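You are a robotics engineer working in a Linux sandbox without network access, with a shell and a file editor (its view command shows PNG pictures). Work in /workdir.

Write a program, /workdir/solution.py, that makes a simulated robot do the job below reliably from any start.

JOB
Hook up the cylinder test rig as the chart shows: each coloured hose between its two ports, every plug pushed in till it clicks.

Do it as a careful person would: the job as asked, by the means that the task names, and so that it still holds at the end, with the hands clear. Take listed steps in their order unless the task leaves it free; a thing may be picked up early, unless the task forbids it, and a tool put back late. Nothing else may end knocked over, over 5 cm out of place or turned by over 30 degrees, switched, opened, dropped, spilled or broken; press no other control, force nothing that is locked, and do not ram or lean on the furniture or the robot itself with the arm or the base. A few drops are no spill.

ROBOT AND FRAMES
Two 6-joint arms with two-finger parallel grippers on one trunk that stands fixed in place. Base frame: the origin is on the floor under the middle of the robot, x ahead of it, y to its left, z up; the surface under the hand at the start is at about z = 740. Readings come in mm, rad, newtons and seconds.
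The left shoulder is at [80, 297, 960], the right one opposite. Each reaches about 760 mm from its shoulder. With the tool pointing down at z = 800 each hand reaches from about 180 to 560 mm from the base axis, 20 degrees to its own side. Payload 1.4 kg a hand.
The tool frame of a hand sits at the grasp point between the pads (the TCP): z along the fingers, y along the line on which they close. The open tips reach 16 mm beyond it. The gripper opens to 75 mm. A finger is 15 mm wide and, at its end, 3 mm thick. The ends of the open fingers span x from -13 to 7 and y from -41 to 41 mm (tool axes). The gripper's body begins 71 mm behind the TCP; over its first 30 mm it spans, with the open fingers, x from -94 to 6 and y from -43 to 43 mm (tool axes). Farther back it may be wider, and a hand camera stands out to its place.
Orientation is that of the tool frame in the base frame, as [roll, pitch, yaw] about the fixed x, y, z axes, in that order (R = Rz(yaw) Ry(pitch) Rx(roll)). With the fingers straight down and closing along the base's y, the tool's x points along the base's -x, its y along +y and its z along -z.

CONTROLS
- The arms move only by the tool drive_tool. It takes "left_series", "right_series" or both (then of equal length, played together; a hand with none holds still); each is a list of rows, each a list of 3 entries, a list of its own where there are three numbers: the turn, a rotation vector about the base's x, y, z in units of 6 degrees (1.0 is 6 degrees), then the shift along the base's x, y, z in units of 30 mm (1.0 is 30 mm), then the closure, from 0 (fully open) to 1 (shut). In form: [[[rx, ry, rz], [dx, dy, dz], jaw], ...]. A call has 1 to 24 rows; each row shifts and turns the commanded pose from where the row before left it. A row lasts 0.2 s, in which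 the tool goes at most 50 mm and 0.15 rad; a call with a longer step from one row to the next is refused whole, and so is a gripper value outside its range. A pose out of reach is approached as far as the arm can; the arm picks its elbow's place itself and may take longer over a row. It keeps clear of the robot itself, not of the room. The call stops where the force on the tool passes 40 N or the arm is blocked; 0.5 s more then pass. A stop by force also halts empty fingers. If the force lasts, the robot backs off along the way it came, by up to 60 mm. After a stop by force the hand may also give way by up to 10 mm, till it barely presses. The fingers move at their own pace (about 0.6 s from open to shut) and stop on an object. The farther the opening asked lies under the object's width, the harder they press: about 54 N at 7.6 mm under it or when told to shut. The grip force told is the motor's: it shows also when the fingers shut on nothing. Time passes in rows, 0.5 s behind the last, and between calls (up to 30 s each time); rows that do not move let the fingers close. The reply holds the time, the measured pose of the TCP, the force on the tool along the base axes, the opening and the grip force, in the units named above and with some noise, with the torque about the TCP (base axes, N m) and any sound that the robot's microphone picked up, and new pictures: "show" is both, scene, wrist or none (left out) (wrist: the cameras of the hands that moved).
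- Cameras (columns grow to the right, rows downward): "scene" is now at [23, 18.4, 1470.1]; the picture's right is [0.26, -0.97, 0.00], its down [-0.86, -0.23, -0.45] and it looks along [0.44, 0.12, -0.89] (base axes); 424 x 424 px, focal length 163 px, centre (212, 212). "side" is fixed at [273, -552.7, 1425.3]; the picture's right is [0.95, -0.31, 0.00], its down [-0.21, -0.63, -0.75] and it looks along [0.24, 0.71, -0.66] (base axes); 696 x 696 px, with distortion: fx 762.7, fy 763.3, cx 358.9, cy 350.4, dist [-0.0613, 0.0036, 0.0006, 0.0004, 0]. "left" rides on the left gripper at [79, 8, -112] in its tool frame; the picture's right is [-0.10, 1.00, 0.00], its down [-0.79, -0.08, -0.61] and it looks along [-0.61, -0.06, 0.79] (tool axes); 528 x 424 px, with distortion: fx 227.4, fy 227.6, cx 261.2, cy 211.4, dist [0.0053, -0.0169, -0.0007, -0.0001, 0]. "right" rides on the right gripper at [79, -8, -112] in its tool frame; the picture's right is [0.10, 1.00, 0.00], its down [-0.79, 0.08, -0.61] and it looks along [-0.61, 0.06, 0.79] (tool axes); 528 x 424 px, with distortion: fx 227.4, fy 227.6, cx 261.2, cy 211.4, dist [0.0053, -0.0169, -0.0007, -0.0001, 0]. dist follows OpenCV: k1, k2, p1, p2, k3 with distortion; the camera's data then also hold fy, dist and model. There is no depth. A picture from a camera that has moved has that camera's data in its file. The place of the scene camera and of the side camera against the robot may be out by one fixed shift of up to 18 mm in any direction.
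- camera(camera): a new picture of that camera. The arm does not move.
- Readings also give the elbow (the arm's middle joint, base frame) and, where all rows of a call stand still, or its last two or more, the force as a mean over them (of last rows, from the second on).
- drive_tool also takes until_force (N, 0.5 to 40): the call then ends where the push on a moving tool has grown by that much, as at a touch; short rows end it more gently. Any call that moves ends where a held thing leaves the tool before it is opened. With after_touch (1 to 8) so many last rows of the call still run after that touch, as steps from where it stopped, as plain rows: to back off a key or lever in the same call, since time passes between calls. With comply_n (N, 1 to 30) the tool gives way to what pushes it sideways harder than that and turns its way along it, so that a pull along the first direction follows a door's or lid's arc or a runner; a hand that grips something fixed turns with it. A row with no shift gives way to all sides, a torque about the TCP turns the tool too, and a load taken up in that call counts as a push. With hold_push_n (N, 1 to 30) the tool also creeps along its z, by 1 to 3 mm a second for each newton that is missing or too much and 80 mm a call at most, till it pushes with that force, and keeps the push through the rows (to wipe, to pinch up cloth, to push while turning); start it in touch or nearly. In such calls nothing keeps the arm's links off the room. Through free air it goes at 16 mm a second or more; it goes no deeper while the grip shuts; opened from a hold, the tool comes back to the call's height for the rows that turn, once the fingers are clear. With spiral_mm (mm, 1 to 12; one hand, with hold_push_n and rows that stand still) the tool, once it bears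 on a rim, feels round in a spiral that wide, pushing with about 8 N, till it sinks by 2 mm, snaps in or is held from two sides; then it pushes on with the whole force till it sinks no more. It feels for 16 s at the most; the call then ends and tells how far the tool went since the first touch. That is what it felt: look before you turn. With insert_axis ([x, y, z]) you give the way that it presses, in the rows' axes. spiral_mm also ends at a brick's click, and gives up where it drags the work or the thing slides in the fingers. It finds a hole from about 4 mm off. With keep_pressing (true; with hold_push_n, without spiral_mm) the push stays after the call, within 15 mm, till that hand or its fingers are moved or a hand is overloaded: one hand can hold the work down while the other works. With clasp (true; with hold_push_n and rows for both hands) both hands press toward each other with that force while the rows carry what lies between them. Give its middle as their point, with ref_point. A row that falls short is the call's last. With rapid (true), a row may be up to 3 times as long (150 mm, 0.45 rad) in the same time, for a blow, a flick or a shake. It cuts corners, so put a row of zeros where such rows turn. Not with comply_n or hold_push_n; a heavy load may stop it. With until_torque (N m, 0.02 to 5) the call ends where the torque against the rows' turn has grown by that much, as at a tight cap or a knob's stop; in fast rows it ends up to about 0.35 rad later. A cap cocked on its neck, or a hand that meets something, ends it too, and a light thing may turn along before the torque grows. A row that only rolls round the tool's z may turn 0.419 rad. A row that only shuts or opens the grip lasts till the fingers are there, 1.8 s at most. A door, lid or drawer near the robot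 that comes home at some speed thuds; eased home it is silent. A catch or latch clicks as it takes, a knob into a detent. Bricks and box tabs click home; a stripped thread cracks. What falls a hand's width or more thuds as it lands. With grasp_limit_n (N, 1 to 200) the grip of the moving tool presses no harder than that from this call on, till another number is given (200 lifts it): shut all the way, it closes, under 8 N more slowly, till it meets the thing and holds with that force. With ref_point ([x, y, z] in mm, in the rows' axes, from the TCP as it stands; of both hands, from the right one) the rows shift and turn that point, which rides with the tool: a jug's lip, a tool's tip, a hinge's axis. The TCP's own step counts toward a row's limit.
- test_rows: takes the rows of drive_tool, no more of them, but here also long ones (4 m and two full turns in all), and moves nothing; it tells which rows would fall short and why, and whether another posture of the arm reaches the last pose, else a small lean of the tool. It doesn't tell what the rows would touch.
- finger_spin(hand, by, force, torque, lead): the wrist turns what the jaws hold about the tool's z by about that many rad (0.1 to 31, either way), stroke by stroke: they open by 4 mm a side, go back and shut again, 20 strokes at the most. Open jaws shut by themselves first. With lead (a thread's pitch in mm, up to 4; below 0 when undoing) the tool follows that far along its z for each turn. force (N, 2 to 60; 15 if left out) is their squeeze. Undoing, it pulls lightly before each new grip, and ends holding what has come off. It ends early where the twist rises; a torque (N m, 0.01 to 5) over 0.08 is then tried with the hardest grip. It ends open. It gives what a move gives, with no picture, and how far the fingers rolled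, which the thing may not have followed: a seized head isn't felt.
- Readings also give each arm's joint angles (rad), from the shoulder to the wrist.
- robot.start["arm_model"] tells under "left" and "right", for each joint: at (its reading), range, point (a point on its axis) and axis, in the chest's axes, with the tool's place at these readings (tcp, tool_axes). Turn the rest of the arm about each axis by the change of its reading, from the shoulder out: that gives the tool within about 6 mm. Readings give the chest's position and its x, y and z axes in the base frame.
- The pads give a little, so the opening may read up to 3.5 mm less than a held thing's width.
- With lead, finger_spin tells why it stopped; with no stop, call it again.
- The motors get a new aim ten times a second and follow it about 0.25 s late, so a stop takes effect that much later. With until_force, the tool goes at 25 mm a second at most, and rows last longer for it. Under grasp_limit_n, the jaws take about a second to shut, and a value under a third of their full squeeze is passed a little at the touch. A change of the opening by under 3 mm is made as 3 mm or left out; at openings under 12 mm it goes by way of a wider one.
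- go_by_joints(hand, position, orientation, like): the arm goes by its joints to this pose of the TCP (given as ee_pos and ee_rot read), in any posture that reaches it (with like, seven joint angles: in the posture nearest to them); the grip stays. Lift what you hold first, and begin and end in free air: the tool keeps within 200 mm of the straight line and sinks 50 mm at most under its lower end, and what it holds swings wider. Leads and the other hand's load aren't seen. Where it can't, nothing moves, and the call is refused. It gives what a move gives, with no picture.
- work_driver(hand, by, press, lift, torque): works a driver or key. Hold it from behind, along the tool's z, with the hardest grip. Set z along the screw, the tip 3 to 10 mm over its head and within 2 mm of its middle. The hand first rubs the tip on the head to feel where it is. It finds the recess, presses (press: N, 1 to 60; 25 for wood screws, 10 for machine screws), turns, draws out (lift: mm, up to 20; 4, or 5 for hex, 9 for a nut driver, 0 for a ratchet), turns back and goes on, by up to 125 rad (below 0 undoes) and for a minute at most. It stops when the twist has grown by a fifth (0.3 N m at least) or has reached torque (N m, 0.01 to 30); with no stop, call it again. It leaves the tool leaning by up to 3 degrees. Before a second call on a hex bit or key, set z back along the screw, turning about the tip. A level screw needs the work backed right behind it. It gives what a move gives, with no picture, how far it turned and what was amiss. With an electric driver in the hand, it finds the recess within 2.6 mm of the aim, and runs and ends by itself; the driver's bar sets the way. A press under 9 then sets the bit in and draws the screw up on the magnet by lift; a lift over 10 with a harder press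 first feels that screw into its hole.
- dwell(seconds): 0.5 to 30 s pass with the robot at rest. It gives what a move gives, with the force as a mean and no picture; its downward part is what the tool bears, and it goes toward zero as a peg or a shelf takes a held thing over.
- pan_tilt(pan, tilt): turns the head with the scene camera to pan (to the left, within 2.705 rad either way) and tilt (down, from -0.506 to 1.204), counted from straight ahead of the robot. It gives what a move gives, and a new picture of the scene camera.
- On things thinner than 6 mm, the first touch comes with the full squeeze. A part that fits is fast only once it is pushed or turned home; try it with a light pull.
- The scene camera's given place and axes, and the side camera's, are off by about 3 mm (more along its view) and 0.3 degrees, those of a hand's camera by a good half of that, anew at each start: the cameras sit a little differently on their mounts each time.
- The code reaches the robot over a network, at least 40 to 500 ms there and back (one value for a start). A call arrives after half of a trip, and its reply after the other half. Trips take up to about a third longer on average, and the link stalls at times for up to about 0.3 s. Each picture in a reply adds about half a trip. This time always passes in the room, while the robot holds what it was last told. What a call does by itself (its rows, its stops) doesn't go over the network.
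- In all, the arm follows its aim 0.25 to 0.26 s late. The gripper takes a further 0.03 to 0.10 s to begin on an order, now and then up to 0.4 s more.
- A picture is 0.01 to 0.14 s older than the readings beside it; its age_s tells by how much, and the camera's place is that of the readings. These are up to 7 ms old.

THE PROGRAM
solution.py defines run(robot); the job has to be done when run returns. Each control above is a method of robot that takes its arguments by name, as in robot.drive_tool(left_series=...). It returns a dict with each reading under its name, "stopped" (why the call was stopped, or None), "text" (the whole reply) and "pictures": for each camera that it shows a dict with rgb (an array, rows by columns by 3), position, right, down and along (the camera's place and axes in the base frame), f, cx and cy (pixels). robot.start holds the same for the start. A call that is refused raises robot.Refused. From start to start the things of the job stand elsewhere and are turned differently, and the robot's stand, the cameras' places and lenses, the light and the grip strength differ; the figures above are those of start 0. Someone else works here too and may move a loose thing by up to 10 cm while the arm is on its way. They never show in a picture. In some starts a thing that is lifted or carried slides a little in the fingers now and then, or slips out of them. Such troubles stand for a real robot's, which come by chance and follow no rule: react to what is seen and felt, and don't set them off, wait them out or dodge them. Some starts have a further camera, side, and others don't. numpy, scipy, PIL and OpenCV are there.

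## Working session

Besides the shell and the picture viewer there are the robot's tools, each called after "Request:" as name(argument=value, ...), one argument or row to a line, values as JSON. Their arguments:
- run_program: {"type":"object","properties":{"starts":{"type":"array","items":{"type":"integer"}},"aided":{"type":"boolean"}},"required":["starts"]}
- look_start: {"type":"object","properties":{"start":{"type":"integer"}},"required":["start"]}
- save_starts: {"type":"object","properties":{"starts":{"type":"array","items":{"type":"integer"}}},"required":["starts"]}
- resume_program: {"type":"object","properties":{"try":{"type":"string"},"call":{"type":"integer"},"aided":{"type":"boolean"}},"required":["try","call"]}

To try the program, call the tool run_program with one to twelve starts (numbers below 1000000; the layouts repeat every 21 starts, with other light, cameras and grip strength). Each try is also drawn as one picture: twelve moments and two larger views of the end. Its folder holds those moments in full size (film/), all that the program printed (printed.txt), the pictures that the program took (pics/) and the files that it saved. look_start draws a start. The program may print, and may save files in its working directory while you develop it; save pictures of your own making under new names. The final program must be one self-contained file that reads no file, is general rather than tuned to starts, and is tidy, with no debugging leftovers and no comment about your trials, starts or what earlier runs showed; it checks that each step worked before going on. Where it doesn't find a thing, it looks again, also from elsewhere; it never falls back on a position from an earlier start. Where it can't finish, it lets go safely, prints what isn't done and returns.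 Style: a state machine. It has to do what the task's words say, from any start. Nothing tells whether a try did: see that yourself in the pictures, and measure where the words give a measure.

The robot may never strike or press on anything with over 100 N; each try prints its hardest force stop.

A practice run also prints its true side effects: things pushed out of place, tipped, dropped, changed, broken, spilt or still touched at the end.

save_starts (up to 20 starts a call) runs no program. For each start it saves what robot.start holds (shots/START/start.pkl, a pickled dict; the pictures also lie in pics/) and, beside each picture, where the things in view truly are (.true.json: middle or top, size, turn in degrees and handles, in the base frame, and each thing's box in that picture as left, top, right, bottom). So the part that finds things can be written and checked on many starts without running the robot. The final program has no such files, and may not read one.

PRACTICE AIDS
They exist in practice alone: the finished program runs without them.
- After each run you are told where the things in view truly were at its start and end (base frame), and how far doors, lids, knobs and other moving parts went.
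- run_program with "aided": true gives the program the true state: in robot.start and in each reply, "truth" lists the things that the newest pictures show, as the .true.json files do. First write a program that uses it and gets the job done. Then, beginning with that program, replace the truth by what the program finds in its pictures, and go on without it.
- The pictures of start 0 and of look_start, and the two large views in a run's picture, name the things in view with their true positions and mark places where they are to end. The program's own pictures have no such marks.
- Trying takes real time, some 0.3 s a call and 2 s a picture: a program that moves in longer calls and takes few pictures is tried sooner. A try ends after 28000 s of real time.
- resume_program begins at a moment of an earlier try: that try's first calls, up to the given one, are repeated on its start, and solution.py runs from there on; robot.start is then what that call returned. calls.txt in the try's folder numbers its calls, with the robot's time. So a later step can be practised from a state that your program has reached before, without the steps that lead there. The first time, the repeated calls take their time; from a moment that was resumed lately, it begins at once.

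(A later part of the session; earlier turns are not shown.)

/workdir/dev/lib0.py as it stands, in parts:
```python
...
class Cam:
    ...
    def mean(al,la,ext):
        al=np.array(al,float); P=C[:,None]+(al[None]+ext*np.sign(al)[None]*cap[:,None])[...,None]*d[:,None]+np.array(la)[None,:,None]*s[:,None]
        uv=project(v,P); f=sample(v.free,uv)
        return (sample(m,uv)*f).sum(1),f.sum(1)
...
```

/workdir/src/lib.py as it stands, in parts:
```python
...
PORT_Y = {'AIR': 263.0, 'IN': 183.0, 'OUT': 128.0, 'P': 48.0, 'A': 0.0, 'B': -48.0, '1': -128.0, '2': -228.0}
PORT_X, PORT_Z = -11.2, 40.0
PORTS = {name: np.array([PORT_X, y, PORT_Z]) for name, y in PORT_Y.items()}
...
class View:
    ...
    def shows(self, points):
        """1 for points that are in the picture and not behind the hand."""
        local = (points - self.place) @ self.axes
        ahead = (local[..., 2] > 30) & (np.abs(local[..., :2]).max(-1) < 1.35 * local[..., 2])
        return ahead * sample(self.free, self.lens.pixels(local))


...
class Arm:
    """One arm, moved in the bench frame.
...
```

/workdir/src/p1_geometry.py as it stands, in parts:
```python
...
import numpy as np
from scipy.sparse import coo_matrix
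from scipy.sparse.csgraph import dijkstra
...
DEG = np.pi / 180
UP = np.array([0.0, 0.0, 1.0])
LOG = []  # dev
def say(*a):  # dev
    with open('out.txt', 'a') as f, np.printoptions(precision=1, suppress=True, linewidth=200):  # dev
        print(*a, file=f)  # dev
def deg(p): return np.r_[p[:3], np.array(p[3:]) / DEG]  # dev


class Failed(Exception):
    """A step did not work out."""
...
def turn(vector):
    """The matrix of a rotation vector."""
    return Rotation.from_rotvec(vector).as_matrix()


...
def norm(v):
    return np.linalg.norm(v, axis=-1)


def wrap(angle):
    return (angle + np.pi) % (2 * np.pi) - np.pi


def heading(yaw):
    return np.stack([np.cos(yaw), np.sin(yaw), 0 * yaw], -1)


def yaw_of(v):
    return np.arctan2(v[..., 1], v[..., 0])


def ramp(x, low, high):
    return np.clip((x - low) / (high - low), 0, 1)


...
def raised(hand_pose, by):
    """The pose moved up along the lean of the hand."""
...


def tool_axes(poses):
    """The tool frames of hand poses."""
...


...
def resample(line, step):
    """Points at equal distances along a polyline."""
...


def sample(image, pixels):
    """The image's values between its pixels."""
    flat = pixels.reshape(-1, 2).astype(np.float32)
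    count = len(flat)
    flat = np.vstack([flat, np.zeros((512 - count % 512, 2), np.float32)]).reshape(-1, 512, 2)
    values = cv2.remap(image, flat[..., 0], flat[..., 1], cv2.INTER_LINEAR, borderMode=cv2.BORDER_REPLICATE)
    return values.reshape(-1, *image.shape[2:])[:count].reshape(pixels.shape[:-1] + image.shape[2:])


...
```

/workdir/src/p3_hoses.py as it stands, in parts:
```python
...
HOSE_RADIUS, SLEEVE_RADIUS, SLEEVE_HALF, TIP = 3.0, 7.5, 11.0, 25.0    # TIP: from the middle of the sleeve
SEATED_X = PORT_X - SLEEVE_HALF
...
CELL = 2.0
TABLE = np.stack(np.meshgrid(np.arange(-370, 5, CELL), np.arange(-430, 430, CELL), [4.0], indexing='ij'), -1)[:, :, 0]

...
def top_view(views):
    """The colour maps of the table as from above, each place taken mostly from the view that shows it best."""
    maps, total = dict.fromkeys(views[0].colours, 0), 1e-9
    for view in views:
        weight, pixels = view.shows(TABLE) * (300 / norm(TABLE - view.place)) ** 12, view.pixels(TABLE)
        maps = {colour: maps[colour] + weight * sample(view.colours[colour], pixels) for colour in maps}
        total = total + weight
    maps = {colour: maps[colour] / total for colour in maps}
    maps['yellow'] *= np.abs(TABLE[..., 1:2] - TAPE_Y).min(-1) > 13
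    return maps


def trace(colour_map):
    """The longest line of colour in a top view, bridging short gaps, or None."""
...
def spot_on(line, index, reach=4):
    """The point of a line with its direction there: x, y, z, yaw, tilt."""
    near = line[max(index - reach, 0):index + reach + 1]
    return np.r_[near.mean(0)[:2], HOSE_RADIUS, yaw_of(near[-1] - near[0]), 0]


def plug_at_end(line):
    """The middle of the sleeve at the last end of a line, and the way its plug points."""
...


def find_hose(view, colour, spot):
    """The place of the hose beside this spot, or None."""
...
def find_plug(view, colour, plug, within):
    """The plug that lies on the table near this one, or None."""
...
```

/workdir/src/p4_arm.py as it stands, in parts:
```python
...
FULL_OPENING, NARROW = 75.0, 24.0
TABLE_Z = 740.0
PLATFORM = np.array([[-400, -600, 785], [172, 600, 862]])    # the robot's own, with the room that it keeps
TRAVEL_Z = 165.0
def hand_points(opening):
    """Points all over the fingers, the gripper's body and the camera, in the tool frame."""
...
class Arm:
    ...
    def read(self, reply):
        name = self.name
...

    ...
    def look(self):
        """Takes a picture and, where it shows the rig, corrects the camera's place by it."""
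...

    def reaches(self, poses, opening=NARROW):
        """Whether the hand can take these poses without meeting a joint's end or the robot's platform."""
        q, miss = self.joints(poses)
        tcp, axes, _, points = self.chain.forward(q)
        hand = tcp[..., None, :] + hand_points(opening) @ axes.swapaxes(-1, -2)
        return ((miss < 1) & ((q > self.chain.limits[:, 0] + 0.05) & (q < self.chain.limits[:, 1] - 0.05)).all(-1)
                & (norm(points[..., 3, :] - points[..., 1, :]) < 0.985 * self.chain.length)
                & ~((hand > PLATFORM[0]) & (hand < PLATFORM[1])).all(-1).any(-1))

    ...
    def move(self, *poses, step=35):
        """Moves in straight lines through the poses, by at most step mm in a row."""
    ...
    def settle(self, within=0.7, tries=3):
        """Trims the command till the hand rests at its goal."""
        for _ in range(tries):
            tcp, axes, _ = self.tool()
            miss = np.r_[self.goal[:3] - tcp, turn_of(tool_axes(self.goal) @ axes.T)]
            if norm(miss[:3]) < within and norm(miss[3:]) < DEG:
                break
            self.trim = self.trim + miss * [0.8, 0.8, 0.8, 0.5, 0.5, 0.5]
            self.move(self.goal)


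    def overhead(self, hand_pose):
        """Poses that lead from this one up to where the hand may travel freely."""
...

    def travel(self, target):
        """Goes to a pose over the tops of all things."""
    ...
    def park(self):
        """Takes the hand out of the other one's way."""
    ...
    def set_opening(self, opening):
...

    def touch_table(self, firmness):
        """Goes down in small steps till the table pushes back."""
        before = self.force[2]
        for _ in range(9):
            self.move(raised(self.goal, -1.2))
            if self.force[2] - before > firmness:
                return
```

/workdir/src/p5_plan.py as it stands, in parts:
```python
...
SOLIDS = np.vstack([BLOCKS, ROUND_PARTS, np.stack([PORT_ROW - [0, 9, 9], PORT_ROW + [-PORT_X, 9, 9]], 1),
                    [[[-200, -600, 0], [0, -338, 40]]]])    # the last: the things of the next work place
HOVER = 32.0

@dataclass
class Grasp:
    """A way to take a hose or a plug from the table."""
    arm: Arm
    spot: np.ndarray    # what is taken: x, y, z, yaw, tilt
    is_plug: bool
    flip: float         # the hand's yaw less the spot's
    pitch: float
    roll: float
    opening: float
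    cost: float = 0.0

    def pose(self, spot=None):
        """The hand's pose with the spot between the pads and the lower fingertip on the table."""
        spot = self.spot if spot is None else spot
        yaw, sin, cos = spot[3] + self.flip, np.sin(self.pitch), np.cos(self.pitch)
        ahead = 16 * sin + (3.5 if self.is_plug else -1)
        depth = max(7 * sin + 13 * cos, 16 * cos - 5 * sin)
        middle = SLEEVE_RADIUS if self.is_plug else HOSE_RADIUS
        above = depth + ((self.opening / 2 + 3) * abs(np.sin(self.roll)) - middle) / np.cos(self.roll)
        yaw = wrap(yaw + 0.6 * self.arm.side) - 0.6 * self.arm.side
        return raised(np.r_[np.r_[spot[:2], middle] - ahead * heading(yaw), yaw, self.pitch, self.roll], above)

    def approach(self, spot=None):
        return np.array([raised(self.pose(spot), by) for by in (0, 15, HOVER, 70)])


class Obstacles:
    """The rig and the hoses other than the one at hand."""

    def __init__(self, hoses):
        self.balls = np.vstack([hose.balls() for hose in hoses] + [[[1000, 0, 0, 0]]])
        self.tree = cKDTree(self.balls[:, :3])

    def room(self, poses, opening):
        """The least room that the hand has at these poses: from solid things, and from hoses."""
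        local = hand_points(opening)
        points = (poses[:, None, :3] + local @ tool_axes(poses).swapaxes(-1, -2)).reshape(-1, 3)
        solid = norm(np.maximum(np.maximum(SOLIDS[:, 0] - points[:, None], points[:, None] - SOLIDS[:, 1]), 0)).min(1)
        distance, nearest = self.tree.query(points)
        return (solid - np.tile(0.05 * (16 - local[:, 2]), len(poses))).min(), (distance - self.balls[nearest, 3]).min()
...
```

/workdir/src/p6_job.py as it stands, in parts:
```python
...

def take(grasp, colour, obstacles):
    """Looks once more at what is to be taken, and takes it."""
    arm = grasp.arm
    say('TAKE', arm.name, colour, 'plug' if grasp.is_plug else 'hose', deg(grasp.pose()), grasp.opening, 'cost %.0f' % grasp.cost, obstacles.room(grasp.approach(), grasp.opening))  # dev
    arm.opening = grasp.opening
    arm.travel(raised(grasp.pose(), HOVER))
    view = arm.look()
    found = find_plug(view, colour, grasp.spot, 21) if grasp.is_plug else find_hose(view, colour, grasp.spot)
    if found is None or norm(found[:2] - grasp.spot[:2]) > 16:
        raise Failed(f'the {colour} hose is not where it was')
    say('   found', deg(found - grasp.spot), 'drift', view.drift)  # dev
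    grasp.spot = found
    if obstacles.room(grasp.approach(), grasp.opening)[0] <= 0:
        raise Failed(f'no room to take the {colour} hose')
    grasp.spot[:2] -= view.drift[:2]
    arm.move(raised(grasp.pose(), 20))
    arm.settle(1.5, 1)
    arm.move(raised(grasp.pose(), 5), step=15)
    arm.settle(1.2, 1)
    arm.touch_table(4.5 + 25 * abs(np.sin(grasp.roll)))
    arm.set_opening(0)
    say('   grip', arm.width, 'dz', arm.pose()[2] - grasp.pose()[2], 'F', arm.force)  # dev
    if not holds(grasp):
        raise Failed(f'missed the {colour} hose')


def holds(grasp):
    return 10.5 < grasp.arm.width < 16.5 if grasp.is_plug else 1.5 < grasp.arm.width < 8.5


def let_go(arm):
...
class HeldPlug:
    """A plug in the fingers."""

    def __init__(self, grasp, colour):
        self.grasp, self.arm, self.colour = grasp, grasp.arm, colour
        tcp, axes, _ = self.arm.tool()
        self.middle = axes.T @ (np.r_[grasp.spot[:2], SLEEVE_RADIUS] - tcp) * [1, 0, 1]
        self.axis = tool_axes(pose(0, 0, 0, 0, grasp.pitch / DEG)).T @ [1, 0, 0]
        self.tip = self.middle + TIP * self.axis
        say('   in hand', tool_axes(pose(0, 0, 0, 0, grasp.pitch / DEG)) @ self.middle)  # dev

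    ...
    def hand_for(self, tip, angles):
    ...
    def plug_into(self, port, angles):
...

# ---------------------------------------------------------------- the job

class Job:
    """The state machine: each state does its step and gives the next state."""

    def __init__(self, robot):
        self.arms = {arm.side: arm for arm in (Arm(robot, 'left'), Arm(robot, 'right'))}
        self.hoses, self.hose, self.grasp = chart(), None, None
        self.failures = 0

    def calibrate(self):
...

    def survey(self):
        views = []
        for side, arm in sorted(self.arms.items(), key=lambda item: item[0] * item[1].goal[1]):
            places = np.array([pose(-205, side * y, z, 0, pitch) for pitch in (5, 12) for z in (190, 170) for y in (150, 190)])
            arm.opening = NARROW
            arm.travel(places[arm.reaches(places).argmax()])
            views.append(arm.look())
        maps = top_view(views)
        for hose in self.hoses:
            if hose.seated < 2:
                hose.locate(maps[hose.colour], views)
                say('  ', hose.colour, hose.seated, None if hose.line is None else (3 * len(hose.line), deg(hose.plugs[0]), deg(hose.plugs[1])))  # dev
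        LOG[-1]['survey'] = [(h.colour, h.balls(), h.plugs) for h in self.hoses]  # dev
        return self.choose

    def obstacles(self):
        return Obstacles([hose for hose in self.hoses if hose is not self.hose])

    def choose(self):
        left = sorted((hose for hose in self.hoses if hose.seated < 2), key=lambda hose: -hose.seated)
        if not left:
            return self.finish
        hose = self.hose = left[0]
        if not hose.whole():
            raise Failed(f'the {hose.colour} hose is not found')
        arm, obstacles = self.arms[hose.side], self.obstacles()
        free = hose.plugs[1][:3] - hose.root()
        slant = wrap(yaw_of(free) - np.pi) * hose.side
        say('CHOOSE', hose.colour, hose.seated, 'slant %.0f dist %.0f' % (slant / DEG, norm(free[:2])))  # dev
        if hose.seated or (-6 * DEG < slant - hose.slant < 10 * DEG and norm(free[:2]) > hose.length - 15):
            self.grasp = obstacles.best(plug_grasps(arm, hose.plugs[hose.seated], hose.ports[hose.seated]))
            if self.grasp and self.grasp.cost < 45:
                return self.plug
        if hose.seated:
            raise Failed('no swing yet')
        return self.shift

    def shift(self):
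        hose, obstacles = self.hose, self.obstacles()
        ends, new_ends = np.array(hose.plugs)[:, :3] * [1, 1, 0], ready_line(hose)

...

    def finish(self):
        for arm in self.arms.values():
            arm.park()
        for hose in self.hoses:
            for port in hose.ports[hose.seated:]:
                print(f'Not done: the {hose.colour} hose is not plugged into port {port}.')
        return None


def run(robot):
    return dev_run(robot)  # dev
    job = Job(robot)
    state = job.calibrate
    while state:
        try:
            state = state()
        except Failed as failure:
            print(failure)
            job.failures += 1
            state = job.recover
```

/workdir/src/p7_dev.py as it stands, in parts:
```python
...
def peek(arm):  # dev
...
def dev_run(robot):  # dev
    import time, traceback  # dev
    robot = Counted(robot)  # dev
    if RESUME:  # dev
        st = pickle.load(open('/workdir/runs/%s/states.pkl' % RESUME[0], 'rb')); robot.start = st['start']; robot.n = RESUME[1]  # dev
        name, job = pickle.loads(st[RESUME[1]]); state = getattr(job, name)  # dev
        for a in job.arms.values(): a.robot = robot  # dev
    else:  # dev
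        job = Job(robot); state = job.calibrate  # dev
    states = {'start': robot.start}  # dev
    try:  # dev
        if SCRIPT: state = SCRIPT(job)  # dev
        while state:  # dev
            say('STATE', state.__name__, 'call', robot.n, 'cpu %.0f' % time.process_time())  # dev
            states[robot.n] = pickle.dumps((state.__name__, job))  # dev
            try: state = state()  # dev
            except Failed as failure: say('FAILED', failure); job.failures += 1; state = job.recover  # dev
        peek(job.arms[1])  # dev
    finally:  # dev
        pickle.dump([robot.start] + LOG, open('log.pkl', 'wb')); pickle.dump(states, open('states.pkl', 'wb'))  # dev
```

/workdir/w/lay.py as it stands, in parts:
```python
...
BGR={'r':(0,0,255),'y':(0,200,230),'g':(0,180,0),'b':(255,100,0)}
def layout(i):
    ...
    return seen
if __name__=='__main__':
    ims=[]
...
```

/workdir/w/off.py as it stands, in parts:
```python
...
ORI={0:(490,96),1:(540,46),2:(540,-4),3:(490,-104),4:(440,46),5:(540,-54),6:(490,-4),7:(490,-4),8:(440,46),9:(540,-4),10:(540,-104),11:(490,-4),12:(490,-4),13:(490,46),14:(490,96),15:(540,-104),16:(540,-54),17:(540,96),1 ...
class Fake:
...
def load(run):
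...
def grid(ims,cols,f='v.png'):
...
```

View /workdir/w/v.png

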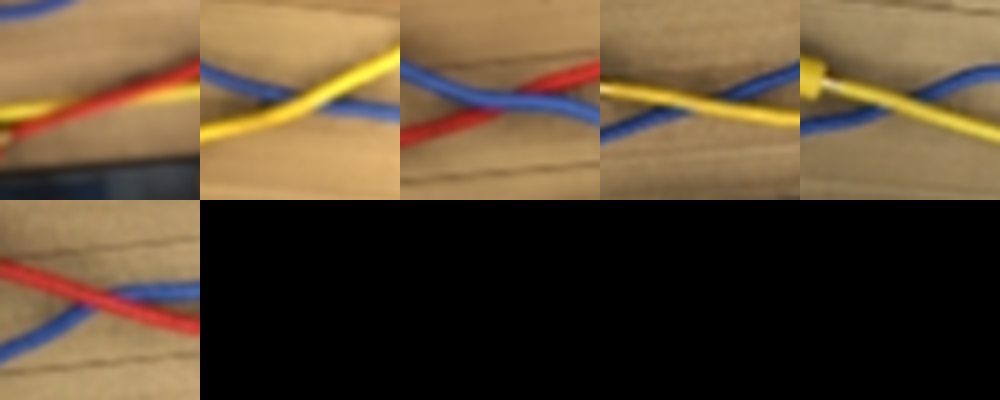

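```bash
cd /workdir/src; python3 - <<'E'
s=open('p1_geometry.py').read()
s=s.replace('''def sample(image, pixels):''','''def curve(start, start_pace, end, end_pace):
    """Points 3 mm apart on a smooth curve between two places."""
    return resample(CubicHermiteSpline([0, 1], [start, end], [start_pace, end_pace])(np.linspace(0, 1, 80)), 3.0)


def gaps(points, others):
    """How far each point is from the nearest of the others, seen from above."""
    return cKDTree(others[:, :2]).query(points[..., :2])[0]


def sample(image, pixels):''').replace("from scipy.sparse import coo_matrix","from scipy.interpolate import CubicHermiteSpline\nfrom scipy.sparse import coo_matrix")
open('p1_geometry.py','w').write(s)
s=open('p3_hoses.py').read()
s=s.replace("return np.r_[near.mean(0)[:2], HOSE_RADIUS, yaw_of(near[-1] - near[0]), 0]","return np.r_[near.mean(0), yaw_of(near[-1] - near[0]), 0]")
s=s.replace("np.arange(-430, 430, CELL), [4.0]","np.arange(-430, 430, CELL), [3.5]")
s=s[:s.index('@dataclass\nclass Hose')]+'''@dataclass(eq=False)
class Hose:
    """One hose of the chart, and what is known of it."""
    colour: str
    ports: tuple                # in the order in which they are plugged
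    side: int                   # of the arm that plugs it: 1 left, -1 right
    length: float               # between the middles of its sleeves
    slant: float                # from straight out of its first port: friction still holds its free end there
    line: np.ndarray = None     # from its first plug to its second
    hidden: np.ndarray = None   # the points of its line on which something lies
    plugs: list = None
    seated: int = 0
    moves: int = 0
    failures: int = 0

    def seat(self, which=0):
        """The middle of the sleeve of a plug that is home."""
        return np.array([SEATED_X, PORT_Y[self.ports[which]], PORT_Z])

    def locate(self, colour_map, views):
        """Finds the hose and its plugs in a top view and the pictures that it was made from."""
        self.line = trace(colour_map)
        if self.line is None:
            return
        ends = self.line[[0, -1]]
        if np.diff(norm(ends - self.seat()) if self.seated else -self.side * ends[:, 1]) < 0:
            self.line = self.line[::-1]
        self.hidden = self.line[sample(colour_map, (self.line - TABLE[0, 0])[:, [1, 0]] / CELL) < 0.3]
        self.plugs = [np.r_[self.seat(), 0, 0]] * self.seated
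        for line in (self.line[::-1], self.line)[self.seated:]:
            rough = plug_at_end(line)
            view = max(views, key=lambda v: v.shows(rough[:3]) / norm(rough[:3] - v.place))
            fitted = find_plug(view, self.colour, rough, 12)
            self.plugs.append(rough if fitted is None else fitted)
        if self.seated:
            self.line = self.arch(self.plugs[1])

    def found(self):
        """Whether it was seen from end to end."""
        return self.line is not None and self.length - 10 < 3.0 * len(self.line) + 35 * self.seated < self.length + 90

    def covers(self, other):
        return other is not self and len(other.hidden) > 0 and gaps(other.hidden, self.line).min() < 4

    def free_plug(self, slant):
        """Where its second plug lies when the first is home and it is bent to this slant."""
        place = self.seat() + (self.length * (1 - slant ** 2 / 10) - 5) * heading(np.pi + self.side * slant)
        return np.r_[place[:2], SLEEVE_RADIUS, wrap(np.pi + self.side * 1.55 * slant), 0]

    def arch(self, plug):
        """Its line through the air from its first port to the second plug on the table."""
        return curve(self.seat(), [-1.1 * self.length, 0, 0], plug[:3], 0.9 * self.length * heading(plug[3]) - 60 * UP)

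    def loop(self):
        """Its line when both plugs are home."""
        pace = 2 * np.sqrt(self.length ** 2 - 1.5 * norm(self.seat(0) - self.seat(1)) ** 2) - 50
        return curve(self.seat(0), [-pace, 0, -40], self.seat(1), [pace, 0, 40])

    def balls(self):
        """Points along the hose with its radius there, which is more where it is not known well."""
        if self.seated == 2:
            return np.c_[self.line, 8 + 12 * ramp(self.line[:, 0], -50, -140)]
        inner = self.line[9 * (1 - self.seated):-9]
        balls = [np.c_[inner, np.full(len(inner), HOSE_RADIUS + 7 * self.seated)]]
        for plug in self.plugs:
            along = np.arange(-18, 23, 2.5)
            radii = np.where(np.abs(along) < 7, SLEEVE_RADIUS, np.where(np.abs(along) < 10, 6, HOSE_RADIUS))
            balls.append(np.c_[plug[:3] + along[:, None] * heading(plug[3]), radii])
        return np.vstack(balls)


def chart():
    """The hoses as the chart shows them, in the order in which they are plugged."""
    return [Hose('blue', ('2', 'A'), -1, 438, 68 * DEG), Hose('green', ('1', 'B'), -1, 308, 48 * DEG),
            Hose('yellow', ('OUT', 'P'), 1, 308, 48 * DEG), Hose('red', ('AIR', 'IN'), 1, 308, 48 * DEG)]
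'''
s=s.replace("maps = {colour: maps[colour] / total for colour in maps}","maps = {colour: np.float32(maps[colour] / total) for colour in maps}")
open('p3_hoses.py','w').write(s)
s=open('p4_arm.py').read()
s=s.replace('[172, 600, 862]','[175, 600, 862]')
s=s.replace("def reaches(self, poses, opening=NARROW):","def reaches(self, poses, opening=NARROW, spare=4):").replace("(hand < PLATFORM[1])","(hand < PLATFORM[1] + spare)")
s=s.replace("            self.move(self.goal)\n\n\n","            self.move(self.goal)\n\n")
s=s[:s.index("    def touch_table")]+'''    def touch_table(self, unloaded, firmness):
        """Goes down in small steps till the table pushes back."""
        for _ in range(11):
            if self.force[2] - unloaded > firmness:
                return
            self.move(raised(self.goal, -1.3))
'''
open('p4_arm.py','w').write(s)

s=open('p5_plan.py').read()
s=s[:s.index('@dataclass\nclass Grasp')]+'''@dataclass
class Grasp:
    """A way to take a hose or a plug, and where to carry it."""
    arm: Arm
    hose: Hose
    spot: np.ndarray    # what is taken: x, y, z, yaw, tilt
    is_plug: bool
    askew: float        # the hand's yaw less the spot's
    pitch: float
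    roll: float
    opening: float
    cost: float
    route: list = ()    # the spots that it is carried through, each with its height over them

    def aloft(self):
        """By how much the fingers may stay above the table."""
        return max(self.spot[2] - 12, 0)

    def pose_at(self, spot, askew, roll):
        """The hand's pose with a spot between the pads and the lower fingertip on the table."""
        yaw, sin, cos = spot[3] + askew, np.sin(self.pitch), np.cos(self.pitch)
        ahead = 16 * sin + (3.5 if self.is_plug else -1)
        depth = max(7 * sin + 13 * cos, 16 * cos - 5 * sin)
        middle = (SLEEVE_RADIUS if self.is_plug else HOSE_RADIUS) + self.aloft()
        above = depth + ((self.opening / 2 + 3) * abs(np.sin(roll)) - middle + self.aloft()) / np.cos(roll)
        yaw = wrap(yaw + 0.6 * self.arm.side) - 0.6 * self.arm.side
        return raised(np.r_[np.r_[spot[:2], middle] - ahead * heading(yaw), yaw, self.pitch, roll], above)

    def pose(self, height=0):
        return raised(self.pose_at(self.spot, self.askew, self.roll), height)

    def approach(self):
        return np.array([self.pose(height) for height in (0, 15, HOVER, 70)])

    def carry(self):
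        """The hand's poses along the route; in the shut fingers nothing lies askew."""
        askew = np.round(self.askew / np.pi) * np.pi
        return [raised(self.pose_at(spot, askew, 0), height) for spot, height in self.route]


class Obstacles:
    """The rig and the hoses other than the one at hand."""

    def __init__(self, hoses, at_hand):
        others = [hose.balls() for hose in hoses if hose is not at_hand and hose.line is not None]
        self.balls = np.vstack(others + [[[1000, 0, 0, 0]]])
        self.tree = cKDTree(self.balls[:, :3])

    def room(self, poses, opening):
        """The least room that the hand has at these poses: from solid things, and from hoses."""
        local = hand_points(opening)
        points = (poses[:, None, :3] + local @ tool_axes(poses).swapaxes(-1, -2)).reshape(-1, 3)
        solid = norm(np.maximum(np.maximum(SOLIDS[:, 0] - points[:, None], points[:, None] - SOLIDS[:, 1]), 0)).min(1)
        distance, nearest = self.tree.query(points)
        return (solid - np.tile(0.05 * (16 - local[:, 2]), len(poses))).min(), (distance - self.balls[nearest, 3]).min()

    def best(self, grasps, limit):
        """The cheapest feasible grasp, counting in its want of room, or None if all cost more than the limit."""
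        best = None
        for grasp in grasps:
            grasp.cost += np.random.uniform(0, 6 * grasp.hose.failures)
        limit += 6 * grasps[0].hose.failures if grasps else 0
        for grasp in sorted(grasps, key=lambda g: g.cost):
            if grasp.cost >= limit:
                break
            approach, carry = grasp.approach(), grasp.carry()
            solid, hoses = self.room(np.array([*approach, *carry]), grasp.opening)
            grasp.cost += 3 * max(5 - solid, 0) + 4 * max(5 - hoses, 0) + 30 * (hoses < 0)
            poses = np.array([*approach, *grasp.arm.overhead(approach[2]), *carry])
            if solid > 1.5 and grasp.cost < limit and grasp.arm.reaches(poses, grasp.opening).all():
                best, limit = grasp, grasp.cost
        return best


def port_pose(arm, pitch, port):
    """The pose of a hand that has put a plug into this port, leaning as little as its reach allows, or None."""
    for roll in np.array([0, 6, 12, 18, 24]) * -arm.side:
        at = raised(np.r_[PORTS[port] - [SLEEVE_HALF + 16 * np.sin(pitch) + 3.5, 0, 0], 0, pitch, roll * DEG], 8)
        if arm.reaches(np.array([at + [12, -8 * arm.side, 0, 0, 0, 0], at - [40, 0, 0, 0, 0, 0], raised(at, 60)])).all():
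            return at
    return None


def plug_grasps(arm, hose, plug):
    """Ways to take a hose's next plug from this place so that it can be put into its port."""
    pitches = [pitch for pitch in (33, 39, 45) if port_pose(arm, pitch * DEG, hose.ports[hose.seated]) is not None]
    return [Grasp(arm, hose, plug, True, askew * DEG, pitch * DEG, roll * DEG, opening,
                  0.5 * abs(roll) + 0.4 * (pitch - 33) + 0.8 * (28 - opening) + abs(askew))
            for pitch, roll, opening, askew
            in product(pitches, (0, -7, 7, -14, 14, -21, 21), (28, 24, 21), (0, -8, 8, -15, 15))
            if opening > 20 + 0.4 * abs(askew)]


def hose_grasps(arms, hose, spot, cost, route, is_plug=False):
    """Ways to take a hose at one spot of it."""
    pitch, openings = (30, (28, 21)) if is_plug else (17, (22, 14))
    askews = (0, -20, 20) if hose.seated and not is_plug else (0,)
    return [Grasp(arm, hose, spot, is_plug, (flip + askew) * DEG, pitch * DEG, roll * DEG, opening,
                  cost + 0.7 * abs(roll) + 0.5 * (openings[0] - opening) + 0.4 * abs(askew) + 2 * (arm.side != hose.side),
                  route)
            for arm, flip, askew, roll, opening in product(arms, (0, 180), askews, (0, -7, 7, -14, 14, -20, 20), openings)
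            if opening == openings[0] or not askew]


# ---------------------------------------------------------------- choosing where a hose is to lie

def ends_of(hose):
    return np.array(hose.plugs)[:, :3] * [1, 1, 0]


def ready_ends(hose):
    """Where a hose's sleeves should lie for plugging it: the first near its port, the second where it can stay."""
    free = hose.free_plug(hose.slant)[:3] + (25 + 0.15 * (hose.length - 308)) * heading(np.pi + hose.side * hose.slant)
    reach = -62 - free[0]
    return np.array([free + [reach, hose.side * np.sqrt(hose.length ** 2 - reach ** 2), 0], free]) * [1, 1, 0]


def is_ready(hose):
    """Whether a loose hose lies so that its free end will hardly be dragged when the first plug is put in."""
    free, nominal = ends_of(hose)[1] - hose.seat(), ready_ends(hose)[1] - hose.seat()
    return (-5 * DEG < wrap(yaw_of(free) - yaw_of(nominal)) * hose.side < 25 * DEG
            and -35 < norm(free) - norm(nominal) < 22)


def straight(ends):
    """Points from tip to tip of hoses that lie straight between these ends."""
    return ends[..., :1, :] + np.linspace(-0.07, 1.07, 30)[:, None] * np.diff(ends, axis=-2)


def work_place(hose):
    """Points all over the part of the table that plugging a hose takes up, or leaves under its loop."""
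    middle = (hose.seat(0) + hose.seat(1)) / 2
    return np.vstack([straight(ready_ends(hose))]
                     + [hose.arch(hose.free_plug(hose.slant - less * DEG)) for less in (0, 10)]
                     + [middle + share * (hose.loop() - middle) for share in (0.3, 0.65, 1)])


def nuisance(hose, lines, hoses):
    """How much a hose would be in the way along each of these lines: of other hoses, and of plugging those before it."""
    total, weight = 0, 5.0
    for place, other in enumerate(hoses):
        if other is not hose and other.line is not None:
            total = total + 3 * ramp(gaps(lines, other.line).min(-1), 42, 6)
        if other.seated < 2 and place < hoses.index(hose):
            near = ramp(gaps(lines, work_place(other)), 35, 5)
            total, weight = total + weight * (near.max(-1) + 2 * near.mean(-1)), 0.4
    return total


def resting_places(hose, hoses):
    """The ends between which a hose could be put out of the way, the best first, each with its nuisance."""
    x, y, yaw = (a.ravel() for a in np.meshgrid(np.arange(-260, -55, 20), np.arange(-170, 171, 20), np.arange(55, 126, 7) * DEG))
    half = hose.side * hose.length / 2 * heading(yaw)
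    ends = np.c_[x, y, 0 * x][:, None] + np.stack([half, -half], 1)
    on_table = ((ends[..., 0] > -275) & (ends[..., 0] < -40) & (ends[..., 1] > -295) & (ends[..., 1] < 330)).all(1)
    ends = np.vstack([ends[on_table], ready_ends(hose)[None]])
    costs = nuisance(hose, straight(ends), hoses) + np.minimum(norm(ends - ends[-1]).mean(1) / 30, 1)
    return [(ends[i], costs[i]) for i in np.argsort(costs)]


def carried(spot, ends, new_ends):
    """Where a spot on a hose gets to when the hose's ends are taken to new places."""
    swing = wrap(yaw_of(new_ends[1] - new_ends[0]) - yaw_of(ends[1] - ends[0]))
    return np.r_[new_ends.mean(0) + turn(swing * UP) @ (spot[:3] - ends.mean(0)), spot[3] + swing, 0]


def lifts(arms, hose, new_ends):
    """Ways to take a loose hose by its middle, lift it clear and lay it between new ends."""
    grasps, middle, height = [], len(hose.line) // 2, 0.45 * hose.length + 50
    for index in range(middle - 15, middle + 16, 3):
        spot = spot_on(hose.line, index)
        target = carried(spot, ends_of(hose), new_ends)
        route = [(spot, height), (target, height), (target, 2)]
        grasps += hose_grasps(arms, hose, spot, (abs(index - middle) / 2.5) ** 1.7, route)
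    return grasps


def drags(arms, hose):
    """Ways to take a loose hose anywhere and drag its nearer end towards the open middle of the table."""
    ends, grasps = ends_of(hose), []
    spots = [(spot_on(hose.line, index), False) for index in range(16, len(hose.line) - 16, 4)]
    for spot, is_plug in spots + [(plug, True) for plug in hose.plugs]:
        near = norm(ends - spot[:3]).argmin()
        far, new_ends = ends[1 - near], ends.copy()
        outward = np.sign(ends[near, 1] - far[1])
        new_ends[near] = [np.clip(-280 - far[0], -200, -90), outward * min(outward * ends[near, 1] + 150, 290), 0]
        new_ends[1 - near] += (new_ends[near] - far) * max(1 - hose.length / norm(new_ends[near] - far), 0)
        target = carried(spot, ends, new_ends)
        route = [(spot, 18), (target, 18), (target, 2)]
        grasps += hose_grasps(arms, hose, spot, norm(spot[:3] - ends[near]) / 12, route, is_plug)
    return grasps


def swings(arms, hose, slant):
    """Ways to take a hose whose first plug is home and bend it till the second lies at this slant."""
    now = wrap(yaw_of(hose.plugs[1][:3] - hose.seat()) - np.pi) * hose.side
    arches = [hose.arch(hose.free_plug(between)) for between in np.linspace(now, slant, 4)]
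    grasps = []
    for rest in range(60, int(0.65 * hose.length), 15):
        spots = [spot_on(line, int(len(line) * (1 - rest / hose.length))) for line in [hose.line] + arches[1:]]
        route = [(spot, 28) for spot in spots] + [(spots[-1], 2)]
        grasps += hose_grasps(arms, hose, spots[0], abs(rest - 80) / 10, route)
    return grasps
'''
open('p5_plan.py','w').write(s)

s=open('p6_job.py').read()
a,b=s.index('def take('),s.index('def holds(')
s=s[:a]+'''def take(grasp, obstacles):
    """Looks once more at what is to be taken, and takes it."""
    arm, colour = grasp.arm, grasp.hose.colour
    say('TAKE', arm.name, colour, 'plug' if grasp.is_plug else 'hose', deg(grasp.pose()), grasp.opening, 'askew %.0f cost %.0f' % (grasp.askew / DEG, grasp.cost), np.array(obstacles.room(grasp.approach(), grasp.opening)))  # dev
    arm.opening = grasp.opening
    arm.travel(grasp.pose(HOVER))
    view = arm.look()
    found = find_plug(view, colour, grasp.spot, 21) if grasp.is_plug else find_hose(view, colour, grasp.spot)
    if found is None or norm(found[:2] - grasp.spot[:2]) > 19:
        raise Failed(f'the {colour} hose is not where it was')
    say('   found', deg(found - grasp.spot), 'drift', view.drift)  # dev

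    # This view is too flat to tell well how far ahead the thing lies.
    shift, ahead = (found[:3] - view.drift - grasp.spot[:3]) * [1, 1, 0], heading(found[3])
    grasp.spot = np.r_[grasp.spot[:3] + shift - 0.65 * (shift @ ahead) * ahead, found[3], 0]
    if obstacles.room(grasp.approach(), grasp.opening)[0] <= 0 or not arm.reaches(grasp.approach(), grasp.opening, -2).all():
        raise Failed(f'no room to take the {colour} hose')
    arm.move(grasp.pose(20))
    arm.settle(1.5, 1)
    unloaded = np.clip(arm.force[2], -1, 2)
    if grasp.aloft():
        arm.move(grasp.pose(3), step=15)
    else:
        arm.move(grasp.pose(7), step=15)
        arm.settle(1.2, 1)
        arm.touch_table(unloaded, 4 if grasp.is_plug else 4.5 + 20 * abs(np.sin(grasp.roll)))
    arm.set_opening(0)
    say('   grip', arm.width, 'dz %.1f' % (arm.pose()[2] - grasp.pose()[2]), 'F', arm.force)  # dev
    if not holds(grasp):
        raise Failed(f'missed the {colour} hose')


'''+s[b:]
s=s.replace('''    def __init__(self, grasp, colour):
        self.grasp, self.arm, self.colour = grasp, grasp.arm, colour
''','''    def __init__(self, grasp):
        self.arm, self.colour = grasp.arm, grasp.hose.colour
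''')
a,b=s.index('    def survey(self)'),s.index('    def finish(self)')
s=s[:a]+'''    def survey(self):
        """Looks at the table from above with both hands; after a failure, from somewhat other places."""
        views = []
        for side, arm in sorted(self.arms.items(), key=lambda item: item[0] * item[1].goal[1]):
            x, y = np.random.uniform([-20, -20], [50, 60]) if self.mishaps else (0, 0)
            places = np.array([pose(x - 205, side * (y + out), z, 0, pitch)
                               for pitch in (5, 12) for z in (190, 170) for out in (150, 190)])
            arm.opening = NARROW
            arm.travel(places[arm.reaches(places).argmax()])
            views.append(arm.look())
        maps = top_view(views)
        for hose in self.hoses:
            if hose.seated < 2:
                hose.locate(maps[hose.colour], views)
                say('  ', hose.colour, hose.seated, *([] if hose.line is None else (3 * len(hose.line), deg(hose.plugs[0])[[0, 1, 3]], deg(hose.plugs[1])[[0, 1, 3]])))  # dev
        LOG[-1]['survey'] = [(h.colour, h.seated, h.line, h.plugs) for h in self.hoses]  # dev
        return self.choose

    def choose(self):
        """Picks the hose to work on, and the next thing to do for it."""
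        left = [hose for hose in self.hoses if hose.seated < 2 and hose.failures < PATIENCE and hose.moves < 2 * PATIENCE]
        if not left:
            return self.finish
        hose = self.hose = left[0]
        if not hose.found():
            raise Failed(f'the {hose.colour} hose is not found')
        say('CHOOSE', hose.colour, hose.seated, 'slant %.0f dist %.0f' % (wrap(yaw_of(hose.plugs[1][:3] - hose.seat()) - np.pi) * hose.side / DEG, norm((hose.plugs[1][:3] - hose.seat())[:2])))  # dev
        for state, plan in self.options(hose):
            self.grasp = plan()
            if self.grasp:
                say('   plan', getattr(plan, '__name__', ''), self.grasp.hose.colour, [deg(p)[:4] for p in self.grasp.carry()[-1:]])  # dev
                return state
        raise Failed(f'no way to take the {hose.colour} hose')

    def options(self, hose):
        """What could be done for a hose, the best first: pairs of a state and a function that plans its grasp."""
        plug, clear = (self.plug, self.plan_plug), (self.carry, self.plan_clearing)
        if hose.seated:
            swing = (self.carry, self.plan_swing)
            return [plug, swing, clear] if hose.moves % 3 < 2 else [plug, clear, swing]
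        lay = (self.carry, self.plan_laying)
        if is_ready(hose):
            return [clear, plug, lay]
        if hose.moves > 2:
            return [clear, plug, lay]
        covered = any(other.covers(hose) for other in self.hoses if other.line is not None)
        if not covered and nuisance(hose, straight(ready_ends(hose)), self.hoses) < 1:
            return [lay, clear, plug]
        return [clear, lay, plug]

    def best(self, grasps, limit=45):
        return Obstacles(self.hoses, grasps[0].hose).best(grasps, limit) if grasps else None

    def plan_plug(self):
        return self.best(plug_grasps(self.arms[self.hose.side], self.hose, self.hose.plugs[self.hose.seated]))

    def plan_move(self, hose, targets):
        """A grasp that lifts a loose hose to one of these places or, failing that, drags it into the open."""
        for ends in targets:
            grasp = self.best(lifts(self.arms.values(), hose, ends))
            if grasp:
                return grasp
        return self.best(drags(self.arms.values(), hose), 70)

    def plan_laying(self):
        return self.plan_move(self.hose, [ready_ends(self.hose)])

    def plan_clearing(self):
        """A grasp that takes away the loose hose that is most in the way, if there is a much better place for it."""
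        loose = [hose for hose in self.hoses if hose.seated == 0 and hose.found()]
        chances = []
        for hose in loose:
            if hose is not self.hose and hose.moves < 3 and gaps(hose.line, np.vstack([work_place(self.hose), self.hose.line])).min() < 20:
                places = resting_places(hose, self.hoses)
                gain = nuisance(hose, hose.line, self.hoses) - places[0][1]
                say('   clear?', hose.colour, 'gain %.1f best %.1f' % (gain, places[0][1]), places[0][0][:, :2].ravel())  # dev
                if gain > 2.5:
                    covered = any(other.covers(hose) for other in loose)
                    chances.append((places[0][1] + 5 * covered, hose, [ends for ends, _ in places[:13:4]]))
        for _, hose, targets in sorted(chances, key=lambda chance: chance[0]):
            grasp = self.plan_move(hose, targets)
            if grasp:
                return grasp
        return None

    def plan_swing(self):
        hose = self.hose
        for more in (2, -4, 8, -10, 14):
            slant = hose.slant + more * DEG
            if self.best(plug_grasps(self.arms[hose.side], hose, hose.free_plug(slant)), 30):
                return self.best(swings(self.arms.values(), hose, slant), 60)
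        return None

    def take(self):
        self.arms[-self.grasp.arm.side].park()
        take(self.grasp, Obstacles(self.hoses, self.grasp.hose))

    def carry(self):
        """Carries a hose along the planned route."""
        grasp, arm = self.grasp, self.grasp.arm
        self.take()
        grasp.hose.moves += 1
        above = max(arm.pose()[2] - grasp.pose()[2], 0)
        *way, end = grasp.carry()
        arm.move(raised(arm.goal, 12), *way, step=20)
        peek(arm)  # dev
        if not holds(grasp):
            raise Failed(f'the {grasp.hose.colour} hose slipped')
        arm.move(raised(end, above), step=14)
        let_go(arm)
        self.mishaps = 0
        return self.survey

    def plug(self):
        """Takes the hose's next plug, brings it before its port over the other hoses, and pushes it home."""
        hose, grasp = self.hose, self.grasp
        arm, port = grasp.arm, hose.ports[hose.seated]
        self.take()
        held, angles = HeldPlug(grasp), port_pose(arm, grasp.pitch, port)[3:]
        rise = np.clip(norm(grasp.spot[:3] - PORTS[port]) / 2 - 40, 0, 36)
        before = held.hand_for(PORTS[port] - [12, 0, 0], angles)
        lifted, over = raised(arm.goal, 33 + rise), before + [-rise / 2, 0, rise + 4, 0, 0, 0]
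        arm.move(lifted, (lifted + over) / 2 + [0, -25 * hose.side * hose.seated, 0, 0, 0, 0], over, before, step=12)
        peek(arm)  # dev
        if not holds(grasp):
            raise Failed(f'the {hose.colour} plug slipped')
        held.plug_into(port, angles)
        hose.seated += 1
        if hose.seated == 2:
            hose.line = hose.loop()
        for other in self.hoses:
            other.moves = 0
        let_go(arm)
        self.mishaps = 0
        return self.survey

    def recover(self):
        """Lets go of whatever is held, and starts afresh with a look."""
        self.mishaps += 1
        if self.hose:
            self.hose.failures += 1
        for arm in self.arms.values():
            if arm.opening == 0:
                let_go(arm)
        return self.survey if self.mishaps < 3 else self.finish

'''+s[b:]
s=s.replace("        self.failures = 0\n","        self.mishaps = 0    # since the last step that worked\n").replace("            job.failures += 1\n","")
s=s.replace("# ---------------------------------------------------------------- the job\n","# ---------------------------------------------------------------- the job\n\nPATIENCE = 6    # failures after which a hose is given up\n\n")
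open('p6_job.py','w').write(s)
s=open('p7_dev.py').read().replace("job.failures += 1; ","")
open('p7_dev.py','w').write(s)
E
./build.py; cd ../w; cat > sim.py <<'E'
# kinematic dry run of the planner
from off import *
from lay import layout,BGR
import time,sys
def setline(h,ends):
    ends=np.array(ends,float); ends[:,2]=3.5
    if -h.side*ends[0,1]>-h.side*ends[1,1]: ends=ends[::-1]
    u=(ends[1]-ends[0]); u/=norm(u); h.line=resample(np.array([ends[0]-22*u,ends[1]+22*u]),3.0); y=yaw_of(u)
    h.plugs=[np.r_[ends[0,:2],7.5,wrap(y+np.pi),0],np.r_[ends[1,:2],7.5,y,0]]; h.hidden=np.zeros((0,3))
def cover(job,order):
    for i,h in enumerate(order):
        if h.seated<2: h.hidden=np.vstack([np.zeros((0,3))]+[h.line[gaps(h.line,o.line)<3] for o in order[i+1:]])
def drawjob(job,o,txt):
    im=np.full((130,250,3),255,np.uint8); px=lambda p:np.stack([125-p[...,1]/3,10-p[...,0]/3],-1).astype(np.int32)
    cv2.polylines(im,[px(np.array([[-6,300],[-6,-282]]))],False,(0,0,0),2); cv2.polylines(im,[px(np.array([[207-o[0],400],[207-o[0],-400]]))],False,(255,0,255),1)
    for h in job.hoses: cv2.polylines(im,[px(h.line)],False,BGR[h.colour[0]],2)
    cv2.putText(im,txt,(3,126),0,.4,(0,0,0)); cv2.rectangle(im,(0,0),(249,129),(0,0,0),1); return im
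st=pickle.load(open('/workdir/runs/017_start7/log.pkl','rb'))[0]
lib.say=lambda *a:None
def sim(i,ims=None):
    job=Job(Fake(st)); L=layout(i); s=''; t=time.time()
    for a in job.arms.values(): a.fit[6:9]=*ORI[i],740
    for h in job.hoses: setline(h,L[h.colour[0]])
    order=[job.hoses[k] for k in (0,2,3,1)]
    for step in range(30):
        cover(job,order)
        try: state=job.choose()
        except Failed as e: s+=' FAIL(%s)'%e; break
        if state==job.finish: break
        g=job.grasp; h=g.hose; cov=[o.colour[0] for o in job.hoses if h.seated==0 and o.covers(h)]
        if state==job.plug:
            h.seated+=1; txt=h.colour[0].upper()+str(h.seated)
            for o in job.hoses: o.moves=0
            if h.seated==1: h.plugs=[np.r_[h.seat(),0,0],h.free_plug(h.slant-8*DEG)]; h.line=h.arch(h.plugs[1])
            else: h.line=h.loop()
        else:
            h.moves+=1; tgt=g.route[-1][0]
            if h.seated:
                sl=min(np.arange(20,90)*DEG,key=lambda a:gaps(tgt,h.arch(h.free_plug(a)))); h.plugs[1]=h.free_plug(sl); h.line=h.arch(h.plugs[1]); txt=h.colour[0]+'S'
            else:
                e=ends_of(h); setline(h,[tgt[:3]+turn((tgt[3]-g.spot[3])*UP)@(p-g.spot[:3]) for p in e]); txt=h.colour[0]+('D' if g.route[0][1]<30 else 'r' if is_ready(h) else 'p')
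        order.remove(h); order.append(h)
        txt+=('_'+''.join(cov) if cov else '')+(':%d'%g.cost if g.cost>9 else ''); s+=' '+txt
        if ims is not None: ims.append(drawjob(job,ORI[i],'%d %s'%(i,txt)))
    print(i,ORI[i],s,'%.0fs'%(time.time()-t),flush=True)
if __name__=='__main__':
    ims=[]
    for i in map(int,sys.argv[1:]) if sys.argv[1:] else range(21): sim(i,ims)
    if sys.argv[1:]: grid(ims,6)
E
timeout 560 python3 sim.py 0 8
```

```text
0 (490, 96)  yp rp bD bD bD bD bD bD bD bD bD bD bD bD gr G1 bD_g bD bD bD bD bD bD bD bD bD bD bD G2:12 bD_g 80s
8 (440, 46)  rD yD yD yD rD rD br_r:9 B1 B2 rp yp_b:18 gr:28 G1:26 gS G2:11 rr yr_r Y1 Y2:9 R1 R2:9 228s
```

```bash
cd /workdir/w; cat > k2.py <<'E'
from off import *
import time
st=pickle.load(open('/workdir/runs/017_start7/log.pkl','rb'))[0]
a=Arm(Fake(st),'left'); a.fit[6:9]=0,0,740; print(a.chain.limits/DEG)
for pitch in (17,):
  for yaw in (-130,-90,-55,55,90):
    print('yaw',yaw,'pitch',pitch)
    for x in (200,260,320,380,440,490):
        s=''
        for y in (-200,-100,0,100,200,300):
            zs=np.arange(15,330,10); P=np.array([pose(x,y,z,yaw,pitch) for z in zs]); ok=a.reaches(P)
            s+=' %3d-%3d'%((zs[ok].min(),zs[ok].max()) if ok.any() else (0,0))
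        print('  ',x,s)
P=np.array([pose(300,0,z,-90,17) for z in range(12)]); t=time.time(); a.reaches(P); print(time.time()-t)
P=np.array([pose(300,0,z,90,17) for z in range(12)]); t=time.time(); a.reaches(P); print(time.time()-t)
P=np.array([pose(300,0,z/10,90,17) for z in range(1200)]); t=time.time(); a.reaches(P); print(time.time()-t)
t=time.time(); Obstacles([],None).room(P[:7],22); print(time.time()-t)
E
python3 k2.py
```

```text
[[-148.  173.]
 [ -88.  118.]
 [   2.  175.]
 [ -88.   88.]
 [   2.  178.]
 [-118.  118.]]
yaw -130 pitch 17
   200    0-  0 135-265 135-295 135-285 135-245   0-  0
   260   15- 25  15-235  15-275  15-275  15-245   0-  0
   320    0-  0  15-195  15-255  15-265  15-245   0-  0
   380    0-  0  15-115  15-215  15-235  15-235   0-  0
   440    0-  0   0-  0  15-155  15-195   0-  0   0-  0
   490    0-  0   0-  0   0-  0  15-145   0-  0   0-  0
yaw -90 pitch 17
   200  115-165 115-295 115-325 115-325 115-295 115-235
   260   15- 95  15-275  15-325  15-325  15-295  15-265
   320    0-  0  15-235  15-295  15-315  15-295  15-275
   380    0-  0  15-165  15-265  15-295  15-285  15-265
   440    0-  0   0-  0  15-215  15-255  15-265  15-245
   490    0-  0   0-  0  15-115  15-215  15-225  15-215
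yaw -55 pitch 17
   200  125-155 125-295 125-325 125-325 125-325 125-275
   260   65-105  65-285  65-325  65-325  65-325  65-305
   320    0-  0  15-245  15-315  15-325  15-325  15-315
   380    0-  0  15-175  15-285  15-325  15-325  15-315
   440    0-  0  15- 35  15-235  15-285  15-305  15-295
   490    0-  0   0-  0  15-145  15-245  15-265  15-265
yaw 55 pitch 17
   200    0-  0   0-  0   0-  0 125-245 125-255 125-275
   260    0-  0   0-  0  65-225  65-255  65-275  65-305
   320    0-  0  15-135  15-215  15-265  15-285  15-315
   380    0-  0  15- 55  15-195  15-255  15-285  15-315
   440    0-  0   0-  0  15-155  15-225  15-265  15-295
   490    0-  0   0-  0  15- 35  15-185  15-235  15-265
yaw 90 pitch 17
   200    0-  0   0-  0   0-  0   0-  0   0-  0 115-235
   260    0-  0   0-  0   0-  0   0-  0   0-  0  15-265
   320    0-  0   0-  0   0-  0   0-  0  15-245  15-275
   380    0-  0   0-  0   0-  0   0-  0  15-235  15-265
   440    0-  0   0-  0   0-  0   0-  0  15-215  15-245
   490    0-  0   0-  0   0-  0   0-  0  15-185  15-215
0.0017631053924560547
0.0017256736755371094
0.027808427810668945
0.001749277114868164
```

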